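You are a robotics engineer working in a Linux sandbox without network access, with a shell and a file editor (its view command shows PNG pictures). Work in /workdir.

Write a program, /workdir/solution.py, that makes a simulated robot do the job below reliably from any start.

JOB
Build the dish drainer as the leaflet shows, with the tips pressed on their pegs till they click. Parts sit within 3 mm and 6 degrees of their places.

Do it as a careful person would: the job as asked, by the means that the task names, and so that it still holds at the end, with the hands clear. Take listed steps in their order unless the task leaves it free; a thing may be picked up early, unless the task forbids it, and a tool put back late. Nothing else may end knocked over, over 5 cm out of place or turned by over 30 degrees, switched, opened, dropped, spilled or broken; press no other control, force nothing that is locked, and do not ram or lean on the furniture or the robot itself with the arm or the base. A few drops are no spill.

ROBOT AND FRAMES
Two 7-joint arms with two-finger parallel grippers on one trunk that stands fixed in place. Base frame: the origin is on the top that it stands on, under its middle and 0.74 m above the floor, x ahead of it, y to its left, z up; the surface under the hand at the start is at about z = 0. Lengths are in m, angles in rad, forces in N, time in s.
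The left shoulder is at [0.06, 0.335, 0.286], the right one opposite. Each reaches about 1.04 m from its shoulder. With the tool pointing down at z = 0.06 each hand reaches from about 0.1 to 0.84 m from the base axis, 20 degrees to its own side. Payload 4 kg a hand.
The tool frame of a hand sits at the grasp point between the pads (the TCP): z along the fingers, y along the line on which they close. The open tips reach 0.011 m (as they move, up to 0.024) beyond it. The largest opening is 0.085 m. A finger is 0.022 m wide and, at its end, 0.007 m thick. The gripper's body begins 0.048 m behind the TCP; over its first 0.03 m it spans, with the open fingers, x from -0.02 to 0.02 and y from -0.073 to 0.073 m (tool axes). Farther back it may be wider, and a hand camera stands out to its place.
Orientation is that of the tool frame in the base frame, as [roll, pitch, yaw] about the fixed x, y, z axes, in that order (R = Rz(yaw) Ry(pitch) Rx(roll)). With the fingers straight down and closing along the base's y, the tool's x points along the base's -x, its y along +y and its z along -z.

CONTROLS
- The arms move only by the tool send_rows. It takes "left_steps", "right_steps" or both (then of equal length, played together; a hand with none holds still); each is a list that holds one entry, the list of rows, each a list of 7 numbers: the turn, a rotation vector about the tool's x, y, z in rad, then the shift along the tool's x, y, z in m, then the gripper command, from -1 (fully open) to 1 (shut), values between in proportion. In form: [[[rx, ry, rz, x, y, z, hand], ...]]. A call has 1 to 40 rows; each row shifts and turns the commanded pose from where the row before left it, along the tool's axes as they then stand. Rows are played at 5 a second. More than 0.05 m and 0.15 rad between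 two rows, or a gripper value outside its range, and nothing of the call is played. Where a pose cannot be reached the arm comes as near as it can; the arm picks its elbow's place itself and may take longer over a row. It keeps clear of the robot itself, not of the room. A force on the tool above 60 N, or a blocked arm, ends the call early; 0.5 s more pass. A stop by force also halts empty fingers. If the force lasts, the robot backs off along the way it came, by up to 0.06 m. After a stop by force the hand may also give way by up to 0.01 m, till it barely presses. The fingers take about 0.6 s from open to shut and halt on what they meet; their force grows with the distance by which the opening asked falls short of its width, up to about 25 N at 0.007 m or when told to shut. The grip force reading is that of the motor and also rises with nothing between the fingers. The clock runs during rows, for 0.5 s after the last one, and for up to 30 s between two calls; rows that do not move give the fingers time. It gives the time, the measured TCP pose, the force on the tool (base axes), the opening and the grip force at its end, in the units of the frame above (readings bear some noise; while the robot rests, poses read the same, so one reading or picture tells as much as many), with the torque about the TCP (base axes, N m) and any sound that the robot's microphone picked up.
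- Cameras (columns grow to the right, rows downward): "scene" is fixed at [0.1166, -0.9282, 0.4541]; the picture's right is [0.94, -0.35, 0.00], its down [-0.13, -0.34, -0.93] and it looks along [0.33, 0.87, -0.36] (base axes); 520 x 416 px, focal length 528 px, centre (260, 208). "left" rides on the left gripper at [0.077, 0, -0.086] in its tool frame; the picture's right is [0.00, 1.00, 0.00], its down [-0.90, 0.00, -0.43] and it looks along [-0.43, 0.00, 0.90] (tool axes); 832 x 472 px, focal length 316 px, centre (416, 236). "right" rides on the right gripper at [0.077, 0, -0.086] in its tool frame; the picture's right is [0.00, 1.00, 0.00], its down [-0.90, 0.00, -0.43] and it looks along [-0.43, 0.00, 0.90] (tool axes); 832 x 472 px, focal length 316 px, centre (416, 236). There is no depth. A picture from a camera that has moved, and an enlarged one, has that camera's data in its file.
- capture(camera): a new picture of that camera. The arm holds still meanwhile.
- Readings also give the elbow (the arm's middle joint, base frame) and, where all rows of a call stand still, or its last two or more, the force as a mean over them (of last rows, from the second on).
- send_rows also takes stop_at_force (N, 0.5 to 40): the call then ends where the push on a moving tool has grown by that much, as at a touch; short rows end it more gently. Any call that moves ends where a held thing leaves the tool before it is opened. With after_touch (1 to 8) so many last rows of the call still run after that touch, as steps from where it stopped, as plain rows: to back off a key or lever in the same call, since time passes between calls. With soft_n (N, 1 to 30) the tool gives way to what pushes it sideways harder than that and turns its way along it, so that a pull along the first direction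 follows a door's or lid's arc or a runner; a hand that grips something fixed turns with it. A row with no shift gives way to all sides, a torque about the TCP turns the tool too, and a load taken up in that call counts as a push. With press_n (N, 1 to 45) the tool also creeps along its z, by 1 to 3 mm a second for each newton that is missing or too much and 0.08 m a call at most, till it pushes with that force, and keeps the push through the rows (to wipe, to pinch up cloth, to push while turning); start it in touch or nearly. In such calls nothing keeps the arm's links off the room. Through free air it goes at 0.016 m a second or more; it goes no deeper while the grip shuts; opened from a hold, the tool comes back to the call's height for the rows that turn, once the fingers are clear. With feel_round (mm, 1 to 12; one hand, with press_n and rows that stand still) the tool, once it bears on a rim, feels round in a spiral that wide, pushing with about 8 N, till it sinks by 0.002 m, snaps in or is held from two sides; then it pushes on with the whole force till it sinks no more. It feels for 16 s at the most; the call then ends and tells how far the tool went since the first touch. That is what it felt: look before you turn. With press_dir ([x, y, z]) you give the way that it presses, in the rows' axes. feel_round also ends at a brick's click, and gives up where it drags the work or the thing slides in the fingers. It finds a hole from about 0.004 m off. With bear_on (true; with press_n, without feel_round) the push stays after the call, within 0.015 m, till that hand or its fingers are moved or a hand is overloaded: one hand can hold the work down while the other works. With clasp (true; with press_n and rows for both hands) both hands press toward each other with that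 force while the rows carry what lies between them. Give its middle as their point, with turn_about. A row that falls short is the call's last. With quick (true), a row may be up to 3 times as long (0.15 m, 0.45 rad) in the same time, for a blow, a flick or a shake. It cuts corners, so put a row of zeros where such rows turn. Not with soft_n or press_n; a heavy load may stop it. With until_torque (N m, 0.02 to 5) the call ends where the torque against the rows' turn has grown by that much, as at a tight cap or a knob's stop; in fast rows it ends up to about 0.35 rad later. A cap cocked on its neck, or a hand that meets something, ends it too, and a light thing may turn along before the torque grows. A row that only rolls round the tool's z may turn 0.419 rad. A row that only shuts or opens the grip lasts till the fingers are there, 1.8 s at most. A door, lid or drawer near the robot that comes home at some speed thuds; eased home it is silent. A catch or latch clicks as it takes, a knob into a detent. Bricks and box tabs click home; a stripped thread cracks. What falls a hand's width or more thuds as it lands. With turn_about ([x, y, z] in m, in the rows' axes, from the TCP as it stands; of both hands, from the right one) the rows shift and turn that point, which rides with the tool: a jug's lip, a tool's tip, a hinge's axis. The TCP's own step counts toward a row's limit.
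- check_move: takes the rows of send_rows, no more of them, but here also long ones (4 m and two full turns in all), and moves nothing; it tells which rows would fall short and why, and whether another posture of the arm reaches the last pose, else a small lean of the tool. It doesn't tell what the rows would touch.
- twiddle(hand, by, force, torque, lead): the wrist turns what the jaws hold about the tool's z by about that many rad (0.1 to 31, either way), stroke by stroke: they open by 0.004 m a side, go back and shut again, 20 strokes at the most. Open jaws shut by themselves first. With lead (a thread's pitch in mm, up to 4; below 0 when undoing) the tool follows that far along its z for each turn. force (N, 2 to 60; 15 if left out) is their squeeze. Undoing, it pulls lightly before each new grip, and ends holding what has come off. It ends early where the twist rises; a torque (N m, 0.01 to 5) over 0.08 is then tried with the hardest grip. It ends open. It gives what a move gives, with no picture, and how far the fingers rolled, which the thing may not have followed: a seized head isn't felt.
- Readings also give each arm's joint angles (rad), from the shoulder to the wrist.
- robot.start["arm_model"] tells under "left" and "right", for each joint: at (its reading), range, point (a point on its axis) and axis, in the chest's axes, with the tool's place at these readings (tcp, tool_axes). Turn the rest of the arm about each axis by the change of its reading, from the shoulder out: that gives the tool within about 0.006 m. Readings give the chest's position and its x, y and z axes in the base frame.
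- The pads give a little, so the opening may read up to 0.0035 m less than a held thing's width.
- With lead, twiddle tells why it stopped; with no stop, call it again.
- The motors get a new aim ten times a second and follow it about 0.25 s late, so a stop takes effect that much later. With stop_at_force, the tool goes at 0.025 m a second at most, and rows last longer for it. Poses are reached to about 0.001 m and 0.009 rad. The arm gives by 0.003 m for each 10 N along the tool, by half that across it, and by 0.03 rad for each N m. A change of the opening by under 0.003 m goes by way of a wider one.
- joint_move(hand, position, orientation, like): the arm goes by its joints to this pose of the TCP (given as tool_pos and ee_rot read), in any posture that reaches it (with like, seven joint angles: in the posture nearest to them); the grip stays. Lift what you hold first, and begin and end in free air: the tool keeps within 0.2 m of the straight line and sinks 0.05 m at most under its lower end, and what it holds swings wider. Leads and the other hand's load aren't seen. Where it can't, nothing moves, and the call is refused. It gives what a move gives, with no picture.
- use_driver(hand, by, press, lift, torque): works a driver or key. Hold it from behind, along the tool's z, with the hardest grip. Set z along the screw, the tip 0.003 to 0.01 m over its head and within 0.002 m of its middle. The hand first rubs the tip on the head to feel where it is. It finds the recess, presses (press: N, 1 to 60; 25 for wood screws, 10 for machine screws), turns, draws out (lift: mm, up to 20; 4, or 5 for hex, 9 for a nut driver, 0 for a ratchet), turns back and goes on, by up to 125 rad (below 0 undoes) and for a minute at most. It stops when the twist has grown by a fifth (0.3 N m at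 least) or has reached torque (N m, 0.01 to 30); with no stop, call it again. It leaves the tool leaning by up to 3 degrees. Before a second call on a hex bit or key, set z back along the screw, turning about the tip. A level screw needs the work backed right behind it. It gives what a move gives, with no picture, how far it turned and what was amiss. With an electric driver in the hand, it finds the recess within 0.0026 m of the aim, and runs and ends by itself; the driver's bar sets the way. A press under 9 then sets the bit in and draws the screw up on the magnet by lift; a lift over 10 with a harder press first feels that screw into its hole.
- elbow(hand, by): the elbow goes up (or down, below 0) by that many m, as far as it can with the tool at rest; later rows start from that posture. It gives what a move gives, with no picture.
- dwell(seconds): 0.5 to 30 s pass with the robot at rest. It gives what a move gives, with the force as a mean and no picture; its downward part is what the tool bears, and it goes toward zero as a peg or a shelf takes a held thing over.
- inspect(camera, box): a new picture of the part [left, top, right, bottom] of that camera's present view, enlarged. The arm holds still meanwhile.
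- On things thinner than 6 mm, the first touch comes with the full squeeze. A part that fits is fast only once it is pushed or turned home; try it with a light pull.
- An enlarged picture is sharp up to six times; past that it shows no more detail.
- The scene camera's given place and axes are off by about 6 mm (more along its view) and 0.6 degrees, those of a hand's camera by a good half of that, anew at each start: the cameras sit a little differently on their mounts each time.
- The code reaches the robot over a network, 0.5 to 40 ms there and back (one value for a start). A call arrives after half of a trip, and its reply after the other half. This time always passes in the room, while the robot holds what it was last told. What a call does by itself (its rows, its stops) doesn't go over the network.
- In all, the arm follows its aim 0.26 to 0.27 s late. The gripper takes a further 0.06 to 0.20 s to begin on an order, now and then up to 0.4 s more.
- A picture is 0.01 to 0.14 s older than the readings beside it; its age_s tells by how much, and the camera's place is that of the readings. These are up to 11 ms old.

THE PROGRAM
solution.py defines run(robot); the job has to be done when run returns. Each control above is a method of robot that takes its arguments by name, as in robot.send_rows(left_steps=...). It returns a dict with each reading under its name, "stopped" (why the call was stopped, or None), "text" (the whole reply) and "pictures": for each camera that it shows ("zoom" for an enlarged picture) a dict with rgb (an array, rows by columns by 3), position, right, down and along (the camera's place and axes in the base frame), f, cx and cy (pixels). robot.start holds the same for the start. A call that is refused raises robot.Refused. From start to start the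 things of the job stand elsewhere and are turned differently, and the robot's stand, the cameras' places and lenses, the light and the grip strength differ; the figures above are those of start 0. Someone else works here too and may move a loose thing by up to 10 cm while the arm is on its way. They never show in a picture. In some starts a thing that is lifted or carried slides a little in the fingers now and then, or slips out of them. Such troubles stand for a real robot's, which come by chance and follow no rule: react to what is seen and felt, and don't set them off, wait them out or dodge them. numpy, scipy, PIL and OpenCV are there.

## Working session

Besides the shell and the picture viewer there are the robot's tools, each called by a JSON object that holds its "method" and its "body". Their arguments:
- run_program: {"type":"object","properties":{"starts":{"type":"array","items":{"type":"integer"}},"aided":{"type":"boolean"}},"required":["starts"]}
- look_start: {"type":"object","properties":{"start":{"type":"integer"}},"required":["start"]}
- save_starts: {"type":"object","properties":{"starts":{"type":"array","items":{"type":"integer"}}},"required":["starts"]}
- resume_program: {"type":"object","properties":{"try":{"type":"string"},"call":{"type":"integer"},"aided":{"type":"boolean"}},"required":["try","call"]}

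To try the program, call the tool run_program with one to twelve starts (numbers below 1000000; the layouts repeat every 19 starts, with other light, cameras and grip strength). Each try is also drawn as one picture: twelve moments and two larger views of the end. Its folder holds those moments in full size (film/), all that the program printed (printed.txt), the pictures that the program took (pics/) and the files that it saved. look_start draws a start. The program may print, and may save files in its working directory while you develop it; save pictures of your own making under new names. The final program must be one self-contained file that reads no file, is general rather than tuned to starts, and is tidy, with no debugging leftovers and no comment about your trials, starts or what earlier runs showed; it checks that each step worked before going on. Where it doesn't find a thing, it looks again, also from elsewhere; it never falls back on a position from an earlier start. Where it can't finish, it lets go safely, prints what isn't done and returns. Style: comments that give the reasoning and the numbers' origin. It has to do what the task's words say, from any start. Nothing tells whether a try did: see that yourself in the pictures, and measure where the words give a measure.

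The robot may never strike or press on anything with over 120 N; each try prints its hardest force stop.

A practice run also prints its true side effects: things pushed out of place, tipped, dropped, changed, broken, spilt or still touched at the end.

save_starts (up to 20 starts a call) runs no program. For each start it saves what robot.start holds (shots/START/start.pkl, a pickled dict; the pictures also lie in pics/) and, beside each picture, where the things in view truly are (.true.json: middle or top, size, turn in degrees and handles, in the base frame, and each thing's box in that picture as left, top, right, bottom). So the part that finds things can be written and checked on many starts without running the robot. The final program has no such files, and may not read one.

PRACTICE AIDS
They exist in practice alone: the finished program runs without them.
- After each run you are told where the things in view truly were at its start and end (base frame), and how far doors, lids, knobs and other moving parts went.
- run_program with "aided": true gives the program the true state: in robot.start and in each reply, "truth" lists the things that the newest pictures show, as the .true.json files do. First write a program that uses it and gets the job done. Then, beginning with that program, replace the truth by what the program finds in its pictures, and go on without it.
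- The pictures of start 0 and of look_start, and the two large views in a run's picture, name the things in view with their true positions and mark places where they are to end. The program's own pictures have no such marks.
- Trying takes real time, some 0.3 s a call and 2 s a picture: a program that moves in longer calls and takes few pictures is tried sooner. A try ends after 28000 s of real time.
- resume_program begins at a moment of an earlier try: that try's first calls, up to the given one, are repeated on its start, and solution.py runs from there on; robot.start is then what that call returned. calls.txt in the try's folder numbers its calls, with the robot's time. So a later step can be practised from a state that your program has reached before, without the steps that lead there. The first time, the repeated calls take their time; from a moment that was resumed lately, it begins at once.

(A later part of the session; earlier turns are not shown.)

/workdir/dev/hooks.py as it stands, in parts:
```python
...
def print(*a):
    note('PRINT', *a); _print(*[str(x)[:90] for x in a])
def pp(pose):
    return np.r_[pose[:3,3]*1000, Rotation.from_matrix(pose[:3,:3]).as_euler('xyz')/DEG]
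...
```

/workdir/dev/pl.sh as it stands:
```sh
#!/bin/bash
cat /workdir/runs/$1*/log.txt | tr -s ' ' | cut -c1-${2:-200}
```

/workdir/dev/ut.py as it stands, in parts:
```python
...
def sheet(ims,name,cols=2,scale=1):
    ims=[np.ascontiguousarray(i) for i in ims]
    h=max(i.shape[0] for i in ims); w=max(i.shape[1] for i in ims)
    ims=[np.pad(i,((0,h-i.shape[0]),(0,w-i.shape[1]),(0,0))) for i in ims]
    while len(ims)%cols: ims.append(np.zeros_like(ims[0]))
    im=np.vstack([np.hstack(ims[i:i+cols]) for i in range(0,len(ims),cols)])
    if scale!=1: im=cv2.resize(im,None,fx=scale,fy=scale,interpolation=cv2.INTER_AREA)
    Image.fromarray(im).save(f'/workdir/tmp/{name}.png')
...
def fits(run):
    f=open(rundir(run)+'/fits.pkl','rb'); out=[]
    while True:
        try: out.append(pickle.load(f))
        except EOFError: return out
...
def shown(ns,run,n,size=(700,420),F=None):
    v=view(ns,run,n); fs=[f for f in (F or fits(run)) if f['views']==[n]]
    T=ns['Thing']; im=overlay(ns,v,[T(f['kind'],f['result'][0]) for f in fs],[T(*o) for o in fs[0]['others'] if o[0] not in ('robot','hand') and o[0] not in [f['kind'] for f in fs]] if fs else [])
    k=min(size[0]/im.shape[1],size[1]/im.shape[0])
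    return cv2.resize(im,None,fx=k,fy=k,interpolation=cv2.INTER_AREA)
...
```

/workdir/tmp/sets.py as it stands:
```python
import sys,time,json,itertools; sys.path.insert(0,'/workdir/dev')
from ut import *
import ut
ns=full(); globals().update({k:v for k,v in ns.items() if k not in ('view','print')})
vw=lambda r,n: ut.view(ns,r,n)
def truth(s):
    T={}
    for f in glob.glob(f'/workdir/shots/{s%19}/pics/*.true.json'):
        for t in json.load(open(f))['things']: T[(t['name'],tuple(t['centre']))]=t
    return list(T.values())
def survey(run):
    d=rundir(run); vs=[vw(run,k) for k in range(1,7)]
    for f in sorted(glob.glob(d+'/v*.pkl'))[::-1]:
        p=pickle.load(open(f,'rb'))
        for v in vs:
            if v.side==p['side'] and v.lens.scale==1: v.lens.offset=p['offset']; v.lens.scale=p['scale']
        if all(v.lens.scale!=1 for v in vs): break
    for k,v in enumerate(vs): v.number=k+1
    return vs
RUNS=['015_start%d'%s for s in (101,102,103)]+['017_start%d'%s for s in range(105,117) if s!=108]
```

```bash
cd /workdir; for s in 141 142 143 144 145 146 147 148 149 150 151 152; do echo "== $s"; dev/pl.sh 022_start$s 140 | awk '/^(rail|hoop|peg|tip|cup|divider)( [0-9])?$/{n=$0} /!!|PRINT|STOPPED/{print n": "$0}' | grep -v "is built"; done | cut -c1-150
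```

```text
== 141
== 142
rail 2:  on the rim !!
rail 2:  STOPPED stopped in row 2 (right hand): it sank and bears again, or is held from two sides; the commanded pos
hoop 3:  on the rim !!
hoop 1:  placed hoop 1 [ 0.47 0. -0.03 -1.4 0.53 0.58] miss 2.74 0.95 0.31 !!
peg 2:  held [ 1.58 -0.5 2.36 -0.3 0.94 -0.02] 0.56 0.12 58 !!
peg 2:  held [-2.24 -0.17 -2.84 0.11 -2.34 0.03] 0.59 0.11 59 !!
peg 2:  on the rim !!
cup:  on the rim !!
cup:  STOPPED stopped in row 2 (right hand): it sank and bears again, or is held from two sides; the commanded pos
divider 2:  stuck !!
divider 2:  stuck !!
divider 2:  placed divider 2 [-1.21 -2.37 0.18 0.08 -0.39 -0.86] miss 2.87 0.83 0.22 !!
== 143
rail 2:  on the rim !!
rail 2:  STOPPED stopped in row 2 (right hand): it sank and bears again, or is held from two sides; the commanded pos
hoop 4:  by joints !! [-2.24 -0.82 -1.93 2.27 -1.35 1.36 -0.4 ]
hoop 3:  held [-0.2 0.05 0.77 -3.03 0.32 -0.16] 0.87 0.29 33 !!
hoop 1:  placed hoop 1 [ 0.27 0.14 -0.1 -1.68 0.36 0.57] miss 3.22 0.94 0.3 !!
tip 2:  there? [-0. 0. 0. 0. 0. 0.] 0.0 -0.01 0.08 71 !!
tip 2: PRINT tip 2: it is not between the fingers
tip 3:  held [ 2.57 -0.22 -1.6 -0.01 7.36 0. ] 0.77 0.07 84 !!
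== 144
hoop 4:  by joints !! [-2.23 -0.81 -1.94 2.27 -1.35 1.34 -0.41]
hoop 5:  on the rim !!
hoop 5:  again !!
hoop 5:  on the rim !!
hoop 5:  again !!
hoop 5:  on the rim !!
hoop 5:  again !!
peg 1:  stuck !!
peg 2:  held [ 2.08 -0.38 -0.93 0.27 -0.09 0. ] 0.87 0.11 63 !!
tip 3:  there? [-0.12 0.17 0.2 0.08 0.02 -0.02] 0.67 0.37 0.08 80 !!
cup:  on the rim !!
cup:  STOPPED stopped in row 2 (right hand): it sank and bears again, or is held from two sides; the commanded pos
== 145
rail 1:  held [-0.59 0.16 -2.36 -0.01 -0.17 -0.11] 0.84 0.49 18 !!
cup:  on the rim !!
cup:  STOPPED stopped in row 2 (right hand): it sank and bears again, or is held from two sides; the commanded pos
== 146
hoop 4:  placed hoop 4 [-0.08 -0.39 0.12 -2.38 0.22 0.11] miss 2.52 0.86 0.28 !!
hoop 3:  stuck !!
hoop 3:  placed hoop 3 [ 0.04 0.53 -0.07 3.31 0.08 0.07] miss 4.0 0.89 0.3 !!
tip 3:  held [ 1.82 -0.19 0.14 0. -7.45 -0. ] 0.91 0.05 77 !!
cup:  on the rim !!
cup:  STOPPED stopped in row 2 (right hand): it sank and bears again, or is held from two sides; the commanded pos
== 147
rail 2:  on the rim !!
rail 2:  STOPPED stopped in row 2 (right hand): it sank and bears again, or is held from two sides; the commanded pos
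hoop 2:  held [ 0.98 0.11 -0.41 4.67 -0.83 0.09] 0.86 0.28 37 !!
hoop 2:  placed hoop 2 [-0.98 -0.38 -0.26 -1.75 -0.23 0.24] miss 2.93 0.97 0.31 !!
hoop 1:  placed hoop 1 [-0.06 0.77 0.04 2.28 0.07 0.44] miss 2.76 0.94 0.3 !!
tip 2:  on the rim !!
divider 1:  there? [ 0.04 -0.48 0.01 -0.13 0.04 0.08] 0.29 0.29 0.14 85 !!
divider 1: PRINT divider 1: it is not between the fingers
divider 2:  there? [ 0.18 -0.09 0.06 -0.01 0.03 0.13] 0.59 0.38 0.17 95 !!
divider 2:  stuck !!
divider 2:  stuck !!
divider 2:  stuck !!
divider 2:  again !!
divider 2:  held [ 0.2 0.12 -2.8 0.56 -7.49 0.17] 0.43 0.11 99 !!
divider 2:  stuck !!
divider 2:  stuck !!
divider 2:  stuck !!
divider 2:  again !!
divider 2:  held [-0.07 -0.26 -2.91 0.05 -8.07 -0.04] 0.5 0.1 101 !!
divider 2:  stuck !!
divider 2:  stuck !!
divider 2:  stuck !!
divider 2:  again !!
divider 2:  stuck !!
divider 2:  stuck !!
divider 2:  stuck !!
divider 2:  again !!
divider 2:  stuck !!
divider 2:  stuck !!
divider 2:  stuck !!
divider 2:  again !!
divider 2:  held [ 0.03 -0.36 -2.91 -0.23 -0.31 -0.08] 0.59 0.1 107 !!
divider 2:  stuck !!
divider 2:  stuck !!
divider 2:  stuck !!
divider 2:  again !!
divider 2: PRINT divider 2: it does not go in
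== 148
rail 2:  on the rim !!
rail 2:  STOPPED stopped in row 2 (left hand): it sank and bears again, or is held from two sides; the commanded pose
hoop 1:  on the rim !!
tip 2:  there? [-0.44 0.3 -0.21 -0.07 -0.08 -0.05] 0.53 0.31 0.08 70 !!
tip 3:  there? [0. 0. 0. 0. 0. 0.] 0.0 -0.01 0.08 74 !!
tip 3: PRINT tip 3: it is not between the fingers
tip 3:  by joints !! [ 0.88 0.78 1.51 2.33 -0.69 1.13 -0.8 ]
tip 3:  there? [-0.09 0.23 0.18 0.02 -0.02 -0.01] 0.55 0.3 0.08 82 !!
== 149
hoop 1:  placed hoop 1 [-2.05 0.62 0.34 1.27 0.22 0.64] miss 2.55 0.94 0.31 !!
hoop 5:  stuck !!
tip 1:  there? [ 0. 0. 0. -0. 0. -0.] 0.0 -0.01 0.08 68 !!
tip 1: PRINT tip 1: it is not between the fingers
tip 1:  held [ 2.92 -0.3 -2.22 -0.03 6.47 -0. ] 0.87 0.06 77 !!
cup:  held [-1.13 0.74 -3.34 0.2 -0.16 -0.09] 0.92 0.6 89 !!
cup:  on the rim !!
cup:  STOPPED stopped in row 2 (right hand): it sank and bears again, or is held from two sides; the commanded pos
divider 1:  placed divider 1 [-0. -3.88 0.09 -1.96 0.05 -0.19] miss 2.31 0.97 0.11 !!
divider 2:  there? [ 0.15 -0.47 0. -0.13 0.16 -0.2 ] 0.49 0.5 0.13 99 !!
divider 2:  stuck !!
divider 2:  stuck !!
divider 2:  stuck !!
divider 2:  again !!
divider 2:  held [ 0.26 0.12 -3.17 0.02 -0.48 0.12] 0.84 0.11 102 !!
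divider 2:  stuck !!
divider 2:  placed divider 2 [-0.32 -3.7 -0.1 -1.48 -0.34 -0.47] miss 2.57 0.99 0.11 !!
divider 2:  by joints !! [-1.44 1. -1.98 1.52 0.53 1.78 1.12]
== 150
rail 2:  there? [-0.6 -0.02 -0.08 0.01 0.04 -0.13] 0.03 0.01 0.58 21 !!
rail 2: PRINT rail 2: it is not between the fingers
rail 2:  held [ -0.61 -0.33 -16.39 0.05 0.57 -0.04] 0.9 0.56 30 !!
rail 2:  on the rim !!
rail 2:  placed rail 2 [ 3.42 0.97 0.04 -0.34 0.55 -0.57] miss 3.67 0.84 0.67 !!
hoop 5:  held [ 0.74 0.23 0.42 2.82 -0.21 0.03] 0.63 0.25 56 !!
cup:  on the rim !!
cup:  STOPPED stopped in row 2 (right hand): it sank and bears again, or is held from two sides; the commanded pos
== 151
hoop 2:  placed hoop 2 [-0.04 0.44 -0.12 1.51 0.05 0.48] miss 2.32 0.93 0.31 !!
hoop 2:  placed hoop 2 [-0.13 -0.02 -0.24 -1.78 0.1 0.33] miss 3.02 0.95 0.31 !!
hoop 5:  held [ 0.59 -0.2 -1.59 -3.64 -1. 0.18] 0.63 0.25 49 !!
hoop 5:  held [-0.83 -0.16 1. 4.14 0.54 0.08] 0.79 0.25 50 !!
tip 1:  there? [-0.19 0.16 -0.12 0.32 -0.19 -0. ] 0.43 0.4 0.07 69 !!
tip 1:  held [ 1.23 -0.07 -2.47 0.05 -0.01 0. ] 0.75 0.07 70 !!
== 152
rail 1:  on the rim !!
rail 1:  placed rail 1 [0.5 3.78 0.52 0.1 0.61 0.68] miss 3.85 0.62 0.63 !!
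hoop 4:  on the rim !!
hoop 4:  placed hoop 4 [-1.73 -0.7 1.99 -0.25 -0.06 1.14] miss 2.68 0.81 0.28 !!
hoop 2:  stuck !!
tip 2:  there? [-0.29 -0.33 -0. 0.04 -0.05 -0. ] 0.52 0.52 0.08 72 !!
divider 1:  stuck !!
```

```bash
cd /workdir; dev/pl.sh 022_start147 150 | awk '/^divider 2/{p=1} p' | head -36; echo ...; dev/pl.sh 022_start147 150 | awk '/does not go in/{p=1} p' | head -40
```

```text
divider 2
 grip right cost 0.51 site [ 0. 0. 80.] 16.0 0.0 [ 530.17 -213.42 97.85 -175.44 0.09 81.48] [ 435.22 -105.49 101.06 180. 0. 89.91] 724.2
 pre-pick [ 0.05 -6.34 -0.29 -3.16 -0.23 4.48]
 there? [ 0. -0.01 0.03 -0. -0. 0.02] 0.76 0.57 0.15 94 
 there? [ 0.18 -0.09 0.06 -0.01 0.03 0.13] 0.59 0.38 0.17 95 !!
 closed 3.9 29.2 [ 0.7 -0.6 1.2] [0.29 0.31 1.06]
 held [-0.06 -0.5 0.06 0.02 -0.61 0.25] 0.7 0.13 96 
 drainer [-0.23 0.15 0.04] 0.51 1.76 
 held [-0.02 0.04 -0.07 -0.32 -0.03 0.08] 0.6 0.13 97 
 held [-0.34 0.11 0.26 -0.67 -0.19 0.06] 0.87 0.14 97 
 base cup [-0.02 1.14 -0.31] 0.37 0.84
 sink 72 3 -> [-8.49 1.22 72.32] [ 7.6 0.7 37.3]
 sink 3 5 -> [-8.79 0.73 55.22] [-0.6 -1.1 6.1]
 stuck !!
 sink 3 5 -> [-8.91 1.11 56.62] [-0.4 0.1 1.3]
 stuck !!
 sink 3 5 -> [-8.41 0.63 56.52] [ 0.3 -0.3 2.2]
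 stuck !!
 again !!
 held [-0.06 -0.27 0.09 0.17 0.08 0.03] 0.35 0.14 98 
 drainer [ 0.23 -0.2 -0.13] 0.5 1.78 
 held [-0.01 0.11 0.04 0.03 0.06 -0.05] 0.33 0.14 99 
 held [ 0.2 0.12 -2.8 0.56 -7.49 0.17] 0.43 0.11 99 !!
 base cup [-0.11 1.61 0.14] 0.48 0.85
 held [ 0.03 -0.08 0.04 0.14 -0.19 0.04] 0.38 0.11 100 
 held [ 0.15 -0.1 0.09 0.13 0.12 -0.09] 0.4 0.11 100 
 base cup [-0.21 1.22 0.16] 0.38 0.74
 sink 72 3 -> [-0.85 0.31 70.29] [-0.2 -0.3 -1.3]
 sink 3 5 -> [ 0.86 -0.88 53.69] [-0.2 -0.5 1.8]
 stuck !!
 sink 3 5 -> [-0.35 -0.98 53.59] [ 1.1 -0.7 2.6]
 stuck !!
 sink 3 5 -> [-0.4 -0.87 52.79] [-0.4 0.4 2. ]
 stuck !!
 again !!
 held [-0.07 -0.26 -2.91 0.05 -8.07 -0.04] 0.5 0.1 101 !!
...
PRINT divider 2: it does not go in
CHECKPOINT 569 trouble real 1315
 held [-0.07 -0.04 -0.06 -0.38 -0.14 -0.09] 0.86 0.06 109 
 sink -2 3 -> [ 1.39 -0.35 -1.74] [-0.1 -0.1 -1.6]
 there? [ 4.84 -0.02 -0.14 -0.03 -0.28 -1.36] 0.96 0.86 1.39 110 
 found peg holder (440 -211 0 | 0 0 -95) 0.85
 settle divider [ 530.66 -211.23 7.75 -1.84 -0.44 -96.14] 0.99 0.94 low 7.56 False [110, 111, 112]
 settle divider [ 532.34 -211.23 0. -0. -0. -96.22] 0.58 0.67 low 0.0 False [110, 111, 112]
 settle divider [ 533.43 -210.89 8.5 -0. -0. -96.44] 0.83 0.85 low 8.5 False [110, 111, 112]
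 settle divider [ 530.91 -211.27 7.73 -1.85 -0.4 -95.68] 0.94 0.95 low 7.55 False [113, 114, 115]
 settle divider [ 531.86 -211.23 0. -0. -0. -95.32] 0.57 0.51 low -0.0 False [113, 114, 115]
 settle divider [ 533.35 -211.07 8.5 -0. -0. -95.66] 0.61 0.63 low 8.5 False [113, 114, 115]
 grip right cost 0.26 site [ 0. 0. 80.] 16.0 0.0 [ 533.84 -210.93 97.3 -178.15 0.4 84.32] [ 434.77 -105.75 101.06 180. 0. 89.78] 904.4
 pre-pick [-0.47 -0.06 0.08 -0.02 -0.01 0.37]
 there? [-0.14 -0.15 0.02 -0.1 0.23 -0.04] 0.98 0.76 0.11 116 
 there? [-0.7 -0.11 0.14 -0.14 0.73 0.04] 0.99 0.72 0.14 117 
 closed 3.8 29.1 [-0.8 1. 0.4] [ 1.23 -0.26 0.92]
 held [ 0.27 -0.45 0.34 -0.11 -0.69 0.31] 0.87 0.12 118 
 drainer [-0.17 0.3 0.04] 0.56 1.78 
 held [ 0.03 0.02 -0.07 0.02 0.37 -0.17] 0.84 0.13 119 
 base cup [0.05 1.38 0.16] 0.75 0.85
 sink 72 3 -> [ 1.1 -1.1 70.74] [-1.3 -0.2 -0.2]
 sink 3 5 -> [1.6 0.91 3.74] [-0.1 -0.6 0.1]
 sink -2 2.5 -> [1.49 0.4 0.74] [-0.2 0.5 -0.1]
 placed divider 2 [0.18 2.32 0.11 0.55 0.15 0.09] miss 1.9 0.98 0.11 
 there? [ 0.02 0.02 0.02 0.01 -0.02 -0.03] 0.98 0.94 0.11 120 
CHECKPOINT 624 inspect real 1394
 drainer [ 0.18 0.15 -0.04] 0.7 3.67 
 drainer [ 0.09 -0.15 0.07] 0.72 3.55 
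 drainer [ 0.32 -0.13 -0.07] 0.67 3.2 
 placed hoop 4 [ 0.11 -0.11 0.05 -0.13 -0.18 0.47] miss 0.05 0.92 0.92 
 there? [ 0.08 -0.04 0.01 -0.04 -0.09 0. ] 0.92 0.92 0.92 121 
 placed hoop 3 [-0.06 0.02 -0.16 0.1 0.06 0.4 ] miss 0.23 0.91 1.05 
 there? [-0.02 0.01 -0.04 0.01 0.01 0. ] 0.91 0.97 1.06 121 
 placed hoop 2 [ 0.32 -0.25 -0.22 -0.04 0.2 0.45] miss 0.58 0.88 1.06 
 there? [ 0.02 -0.07 -0.06 -0.03 -0.02 -0. ] 0.88 0.98 1.07 121 
 placed hoop 1 [-0.46 0.09 -0.68 0.28 -0.03 0.76] miss 0.94 0.87 1.19 
 there? [-0.04 0.06 -0.15 0.07 0.02 0. ] 0.87 0.98 1.2 121 
 placed hoop 5 [0.45 0.04 0.1 0.14 0.08 0.72] miss 0.52 0.9 0.89 
 there? [ 0.13 0.01 0.03 0.01 -0.11 -0. ] 0.9 0.92 0.9 121 
```

```bash
cd /workdir; dev/pl.sh 022_start149 150 | awk '/^divider 1/{p=1} p' | head -60 | grep -v "there?"; echo ...; dev/pl.sh 022_start142 150 | awk '/^divider 2/{p=1} p' | head -24| grep -v "there?"
```

```text
divider 1
 grip right cost 0.14 site [ 0. 0. 80.] 16.0 0.0 [ 547.08 -113.47 97.65 -179.84 0. 87. ] [393.15 -6.08 101.07 180. 0. 89.86] 675.4
 pre-pick [-1.03 -0.48 0. 0.31 -0. 0.61]
 closed 4.0 33.7 [-1. 0.7 0. ] [-0.48 -0.21 -0.36]
 held [ 0.42 0.6 0.03 0.24 -0.33 0.23] 0.87 0.1 94 
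 drainer [-0.36 -0.02 0.28] 0.65 1.68 
 held [ 0.02 -0.36 0.09 -0.13 0.09 0.03] 0.97 0.11 95 
 base cup [-0.1 -0.04 -0.02] 0.72 0.86
 sink 72 3 -> [-0.42 0.02 70.01] [ 0. 1. -0.9]
 sink 3 5 -> [0.08 0.5 3.31] [-0.2 0.3 0.6]
 sink -2 2.5 -> [-0.62 -0.2 0.71] [-0.7 0.2 0.5]
 placed divider 1 [-0. -3.88 0.09 -1.96 0.05 -0.19] miss 2.31 0.97 0.11 !!
 correcting right 0.15 0.02
 closed 4.0 34.2 [ 0.3 -0.9 1.3] [ 0.02 0.47 -1.01]
 sink 3 5 -> [ 1.76 -0.32 2.34] [-0.2 0. -0.5]
 sink -2 2.5 -> [ 1.96 -0.12 0.24] [-0.4 0. 1.7]
 placed divider 1 [-0.03 0.64 0. -0.8 -0.12 0.06] miss 1.29 1.0 0.11 
CHECKPOINT 485 divider 2 real 1022
divider 2
 grip right cost 0.21 site [ 0. 0. 80.] 16.0 0.0 [ 503.61 -111.59 97.64 -179.02 0. 87.12] [435.95 -6.14 101.07 180. 0. 90.12] 727.0
 pre-pick [-1.02 -6.29 -0.07 -2.83 0. 0.46]
 closed 3.9 33.7 [ 0.1 -0.5 0.1] [ 1.6 -1.25 0.4 ]
 held [-0.27 0.34 -0.27 0.09 0.27 0.38] 0.73 0.12 100 
 drainer [-0.02 0.25 0.15] 0.45 1.76 
 held [-0.03 0.03 -0.04 -0.05 -0.14 -0.03] 0.76 0.13 101 
 base cup [ 1.44 0.19 359.57] 0.7 0.85
 sink 72 3 -> [-1.22 -0.92 71.69] [ 0.1 0.5 -0.8]
 sink 3 5 -> [-0.43 -0.56 3.8 ] [-0.3 1. 1. ]
 sink -2 2.5 -> [-0.43 -0.54 3.8 ] [1. 0.6 0.7]
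 stuck !!
 sink 3 5 -> [-0.53 -0.12 3.7 ] [-0.4 -1.1 3.7]
 sink -2 2.5 -> [-0.72 -0.41 3.79] [0.4 0.5 1.7]
 stuck !!
 sink 3 5 -> [-0.53 -0.16 3.6 ] [ 0. -0.3 3. ]
 sink -2 2.5 -> [-0.42 -0.32 3.69] [-0.5 -0.4 0.4]
 stuck !!
 again !!
 held [ 0.26 0.12 -3.17 0.02 -0.48 0.12] 0.84 0.11 102 !!
 drainer [-0.16 -0.36 0.11] 0.54 1.74 
 held [ 0.06 -0.35 0.04 -0.04 -0.19 -0.11] 0.91 0.12 103 
 base cup [-0.15 -0.19 -0.09] 0.76 0.84
 sink 72 3 -> [ 0.01 -0.12 71.27] [-0.7 -0.4 0.1]
 sink 3 5 -> [-0.4 0.29 4.87] [-0.1 -0.7 -0.1]
 stuck !!
 sink 3 5 -> [-0.4 0.59 0.27] [-1.9 0.1 4.7]
 sink -2 2.5 -> [-0.58 0.69 0.37] [-0.2 -0.2 1. ]
 placed divider 2 [-0.32 -3.7 -0.1 -1.48 -0.34 -0.47] miss 2.57 0.99 0.11 !!
 correcting right 0.14 0.02
 closed 3.9 34.0 [-0.6 -0.8 -0.1] [-1.26 -0.14 -0.64]
 sink 3 5 -> [-0.31 0.31 1.87] [-1.6 0.7 0.6]
 sink -2 2.5 -> [ 0.09 -0.09 -0.03] [-1.4 -0.1 -0.1]
 placed divider 2 [-0.38 -2.87 -0.15 -1.66 -0.44 0.18] miss 1.72 0.98 0.1 
...
divider 2
 grip right cost 0.1 site [ 0. 0. 80.] 16.0 0.0 [ 476.13 -404.98 97.58 -179.15 -0. 91.33] [ 435.06 -306.36 101.12 -180. 0. 89.88] 705.7
 pre-pick [-1.24 -4.37 -0.06 -0.77 0. -0.41]
 closed 3.9 35.8 [-0.3 -0.9 0. ] [ 0.47 -0.78 0.94]
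 held [-0.16 -0.86 -0.03 -0.09 -0.56 0.46] 0.87 0.14 91 
 drainer [ 0.35 0.71 -0.52] 0.54 1.74 
 held [ 0.14 0.24 0.46 0.02 -0.2 0.01] 0.83 0.14 92 
 base cup [0.06 0.33 0.33] 0.72 0.85
 sink 72 3 -> [-1.21 1.16 72.17] [ 0.1 -0.5 0.2]
 sink 3 5 -> [-2.09 0.35 70.77] [ 0.2 -0.2 0.1]
 stuck !!
 sink 3 5 -> [-1.29 0.25 70.47] [ 0.4 0.6 -0.2]
 stuck !!
 sink 3 5 -> [-1.18 0.97 3.57] [ 1.1 -0.5 -1.8]
 sink -2 2.5 -> [-1.57 1.16 0.87] [ 0. -0.7 0.6]
 placed divider 2 [-0.44 -1.22 -0.18 0.46 -0.55 -0.66] miss 1.82 0.99 0.11 
CHECKPOINT 471 inspect real 1054
 drainer [-0.46 -0.53 0.44] 0.6 3.64 
 drainer [ 0.06 -0. 0.17] 0.58 3.63 
 drainer [ 0.08 -0.26 -0.01] 0.57 3.05 
 placed hoop 4 [ 0.23 0.14 -0.09 0.28 0.08 0.41] miss 0.35 0.89 0.91 
```

```bash
cd /workdir/tmp; cat > t44.py <<'E'
from sets import *
r='022_start147'
F=fits(r)
sheet([shown(ns,r,n,(620,360),F) for n in (94,95,96,97,98,100)],'a',2)
for n in range(93,101): v=vw(r,n); print(n,pp(v.tool).round(1))
E
python t44.py; grep -n "CHECKPOINT" ../runs/022_start147/log.txt | tail -4; sed -n 470,500p ../runs/022_start147/calls.txt | tr '\n' ';'
```

```text
260:CHECKPOINT 436 trouble real 970
276:CHECKPOINT 471 divider 2 real 1039
364:CHECKPOINT 569 trouble real 1315
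389:CHECKPOINT 624 inspect real 1394
470 724.2 s send_rows;471 724.2 s inspect;472 725.4 s send_rows;473 725.5 s check_move;474 728.0 s send_rows;475 728.0 s inspect;476 730.2 s send_rows;477 731.2 s send_rows;478 734.0 s send_rows;479 734.0 s inspect;480 735.4 s send_rows;481 737.3 s send_rows;482 738.1 s send_rows;483 738.1 s check_move;484 740.9 s send_rows;485 740.9 s capture;486 742.5 s send_rows;487 742.5 s inspect;488 743.9 s send_rows;489 745.0 s send_rows;490 746.2 s send_rows;491 747.1 s send_rows;492 749.8 s send_rows;493 751.5 s send_rows;494 752.8 s send_rows;495 754.5 s send_rows;496 755.7 s send_rows;497 757.5 s send_rows;498 760.4 s send_rows;499 760.5 s capture;500 761.9 s send_rows;Traceback (most recent call last):
  File "/workdir/tmp/t44.py", line 4, in <module>
    sheet([shown(ns,r,n,(620,360),F) for n in (94,95,96,97,98,100)],'a',2)
           ~~~~~^^^^^^^^^^^^^^^^^^^^
  File "/workdir/dev/ut.py", line 45, in shown
    T=ns['Thing']; im=overlay(ns,v,[T(f['kind'],f['result'][0]) for f in fs],[T(*o) for o in fs[0]['others'] if o[0] not in ('robot','hand') and o[0] not in [f['kind'] for f in fs]] if fs else [])
                                    ~^^^^^^^^^^^^^^^^^^^^^^^^^^
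  File "<string>", line 291, in __init__
KeyError: 'drainer'
```

View /workdir/tmp/a.png

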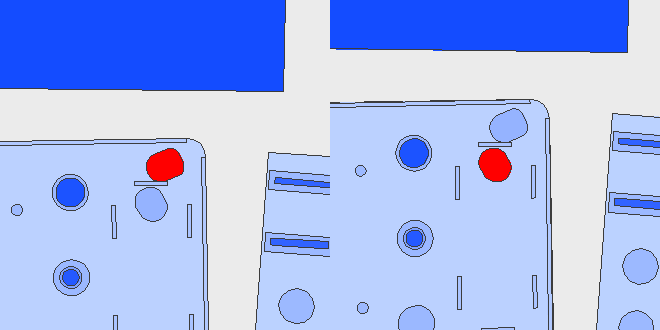

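```bash
cd /workdir/tmp; sed -i "s/^F=fits(r)/F=[f for f in fits(r) if f['kind']!='drainer']/" t44.py; python t44.py
```

```text
93 [ 391.1 -106.4  172.4  179.9   -0.7   89.6]
94 [ 535.7 -212.1  168.4 -175.6    0.3   81.5]
95 [ 527.9 -212.5   98.6 -172.    -0.2   85.9]
96 [ 434.6 -106.4  218.6 -179.7    0.2   89.7]
97 [ 436.8 -104.2  196.5 -179.9   -0.3   90.2]
98 [ 426.1 -107.1  207.9  178.5   -1.9   89.4]
99 [ 432.1 -106.2  185.3  179.4   -0.7   89.4]
100 [ 434.7 -108.3  184.1 -180.    -8.2   89.3]
```

View /workdir/tmp/a.png

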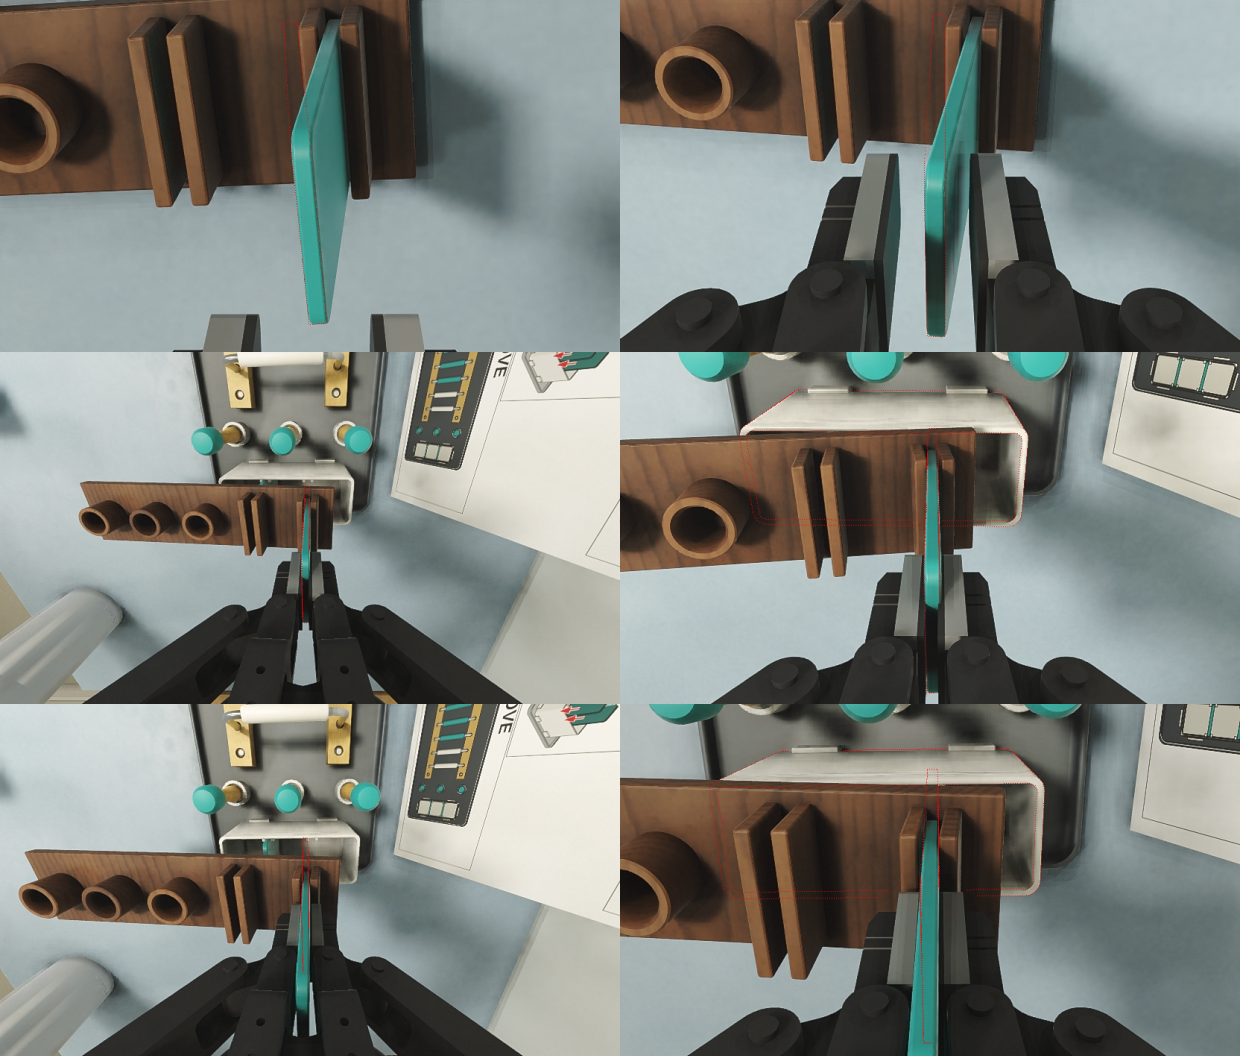

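```bash
cd /workdir; dev/pl.sh 022_start150 150 | awk '/^rail 2/{p=1} /^hoop 4/{p=0} p'; echo; dev/pl.sh 022_start144 150 | awk '/^hoop 5/{p=1} /^peg 1/{p=0} p' | grep -v "there?\|drainer"; echo;  dev/pl.sh 022_start152 150 | awk '/^rail 1/{p=1} /^rail 2/{p=0} p' | grep -v "there?\|drainer"
```

```text
rail 2
 grip right cost 2.19 site [ 0. 0. 14.] 34.0 0.0 [ 193.79 -204.81 28.56 -180. 15. 55.33] [364.67 42.32 37.07 180. 15. 90.15] 154.8
 pre-pick [-1.12 -0.35 0.44 0. -0. 0.03]
 there? [-0.13 0.06 0.36 0.12 0.09 -0. ] 0.99 0.76 0.63 20 
 there? [-0.6 -0.02 -0.08 0.01 0.04 -0.13] 0.03 0.01 0.58 21 !!
PRINT rail 2: it is not between the fingers
CHECKPOINT 86 trouble real 222
 there? [ 0.6 -1.71 0.07 -0.07 1.61 -0.04] 0.94 0.97 1.15 23 
 there? [-0.4 0.64 -0.02 -0.09 -0.07 0. ] 0.67 0.9 0.17 24 
 there? [ 0.12 -0.11 -0.01 -0.04 -0.02 -0. ] 0.61 0.92 0.24 24 
 settle rail [ 191.93 -206.89 0.5 -0. -0. -124.64] 0.0 -0.01 low 0.5 False [22, 23, 24]
 settle rail [ 191.93 -206.89 0. 0. 0. -124.64] 0.05 -0.01 low -0.0 False [22, 23, 24]
 settle rail [ 191.93 -206.89 8.5 0. 0. -124.64] 0.05 -0.01 low 8.5 False [22, 23, 24]
 settle rail [ 190.77 -129.49 0.65 -0.08 0. -126.08] 0.95 0.78 low 0.62 False [25, 26, 27]
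 settle rail [ 190.7 -129.58 0. -0. 0. -126.09] 1.02 0.88 low 0.0 False [25, 26, 27]
 settle rail [ 190.99 -127.72 8.5 -0. 0. -126.15] 0.57 0.5 low 8.5 False [25, 26, 27]
 grip left cost 0.92 site [ 0. 0. 14.] 34.0 0.0 [ 190.7 -129.58 26.38 180. 0. -126.09] [ 364.68 38.43 34.95 -180. -0. -89.85] 199.5
 pre-pick [-0.66 0.42 0.11 0. 0. 0.08]
 there? [-0.15 -0. 0.32 0.05 0.45 0.02] 1.0 0.92 0.65 28 
 there? [ 0.1 -0.11 0.26 -0.04 0.36 0.01] 1.0 0.98 0.47 29 
 closed 22.1 41.8 [ 0.2 0.5 -0.2] [-0.37 -0.44 -1.29]
 held [ -0.61 -0.33 -16.39 0.05 0.57 -0.04] 0.9 0.56 30 !!
 drainer [ 0.68 -0.75 0.19] 1.0 0.49 
 held [ 0.17 0.19 -0.69 -0.03 -0.16 0.02] 0.95 0.56 31 
 base tray [0. 0. 0.] 0.0 0.0
 sink 16 3 -> [-0.05 0.41 18.9 ] [ 1. -2.2 -1.9]
 on the rim !!
 sink 16 3 -> [-0.7 3.15 0.31] [-0.6 8. 5.1]
 sink 3 5 -> [-0.7 3.15 0.31] [-0.6 8. 5.1]
 sink -2 2.5 -> [-0.7 3.15 0.31] [0.5 0.8 0.4]
 placed rail 2 [ 3.42 0.97 0.04 -0.34 0.55 -0.57] miss 3.67 0.84 0.67 !!
 there? [ 0.04 0.06 0.01 0.1 0.04 -0.01] 0.82 0.78 0.67 32 
 correcting left 0.15 0.03
 closed 21.9 42.2 [-2.4 0.9 1.1] [ 0.28 0.14 -0.45]
 sink 3 5 -> [-0.4 0.5 1.74] [-0.5 5.1 -1.6]
 sink -2 2.5 -> [-0.45 0.65 1.54] [-2.5 2.9 1.1]
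 placed rail 2 [ 2.05 0.23 -0.02 0.16 0.55 -0.54] miss 2.17 0.9 0.67 
 there? [0.02 0.02 0.01 0.05 0.03 0. ] 0.9 0.81 0.67 33 
CHECKPOINT 144 hoop 4 real 351

hoop 5
 grip left cost 0.47 site [ 0. 0. 70.] 24.0 0.0 [ 369.6 226.98 87.92 -179.19 0. -89.63] [ 414.3 -83.54 88.46 -180. 0. -179.48] 358.4
 pre-pick [ 0.01 0.46 0.04 0.4 -0. 0.12]
 closed 12.0 33.5 [-0.3 -0.3 0.8] [ 0.51 0.81 -1.26]
 held [-0.84 0.26 1.26 0.36 1.11 -0.08] 0.7 0.25 47 
 held [ 0.07 -0.11 0.36 0.19 0.56 0.08] 0.74 0.25 48 
 base rail [-0.29 -0.36 -0.03] 0.97 0.23
 base rail [-0.07 -0.16 -0.13] 0.97 0.23
 sink 17 3 -> [ 0.05 -0.51 24.48] [0.7 0. 0.4]
 on the rim !!
 sink 17 6 -> [ 1.21 -1.3 22.18] [ 0.4 -0.2 0. ]
 again !!
 held [-0.19 0.05 0.15 1.5 1.78 -0.12] 0.68 0.25 49 
 held [-0.12 -0.04 -0.2 0.02 0.41 0.03] 0.78 0.25 50 
 base rail [-0.33 0.07 0.02] 0.98 0.25
 base rail [-0.34 0.14 0.02] 0.97 0.24
 sink 17 3 -> [-0.3 -0.26 24.27] [-0.6 -0.1 -0.4]
 on the rim !!
 sink 17 6 -> [ 2.03 -1.57 22.37] [ 2.7 -0.2 6.5]
 again !!
 held [-0.01 -0.07 0.64 1.29 1.69 -0.05] 0.74 0.25 51 
 held [ 0.08 0.3 0.42 -0.02 -0.66 -0.06] 0.76 0.26 52 
 base rail [0.2 0.08 0.08] 0.99 0.25
 base rail [0.08 0.05 0.07] 0.97 0.24
 sink 17 3 -> [ 0.13 -0.14 22.51] [-1.1 -1. 0.9]
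 on the rim !!
 sink 17 6 -> [ 0.23 0.31 22.61] [-1. 0.1 0.8]
 again !!
 held [-0.1 -0.09 -0.5 0.22 0.83 0.05] 0.79 0.25 53 
 held [ 0.19 -0.11 0.52 -0.09 -0.73 0.04] 0.76 0.25 54 
 base rail [ 0.15 -0.27 0.04] 0.99 0.25
 base rail [ 0.79 -0.28 0.33] 0.95 0.24
 sink 17 3 -> [-0.59 -0.96 16.83] [-0.5 0.2 -0.1]
 sink 3 5 -> [-0.14 -0.76 2.93] [-1.8 -0.3 -0.3]
 sink -2 2.5 -> [ 0.36 -1.54 1.33] [-1.6 -0.4 0.8]
 placed hoop 5 [0.6 0.38 0.32 0.27 0.3 0.68] miss 0.8 0.92 0.27 
CHECKPOINT 254 peg 1 real 580

rail 1
 grip left cost 0.12 site [ 0. 0. 14.] 34.0 0.0 [ 164.64 -17.03 26.42 180. -0. -125.09] [464.56 88.33 34.86 180. -0. -89.72] 100.7
 pre-pick [ 0.51 -1.03 0.09 0. 0. 0.12]
 closed 22.1 22.2 [-0.6 0.3 0.9] [-0.28 -0.29 -0.01]
 held [-0.67 0.17 0.98 0.02 0.78 0.27] 0.82 0.45 17 
 held [-0.48 -0.08 0.35 0.02 0.41 -0.1 ] 0.73 0.45 18 
 base tray [ 0.03 0.21 -0.02] 0.6 0.06
 sink 16 3 -> [ 0.26 -1.08 17.17] [ 0.6 -2.4 0.1]
 on the rim !!
 sink 16 3 -> [-3.89 0. 0.46] [1.3 0.3 1.8]
 sink 3 5 -> [-3.89 0. 0.46] [1.3 0.3 1.8]
 sink -2 2.5 -> [-3.89 0. 0.46] [ 1.6 -0.1 0.6]
 placed rail 1 [0.5 3.78 0.52 0.1 0.61 0.68] miss 3.85 0.62 0.63 !!
 correcting left 0.11 0.03
 closed 21.9 21.2 [-1.9 -0.9 1.1] [-0.54 0.07 0.62]
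 sink 3 5 -> [-0.29 -0.04 2.02] [-4.9 0.2 -0.4]
 sink -2 2.5 -> [-0.29 -0.09 0.32] [-0.5 -0.4 -0.2]
 placed rail 1 [ 0.2 -0.19 -0.12 -0.12 0.5 -0.04] miss 0.37 0.54 0.64 
CHECKPOINT 89 rail 2 real 254
```

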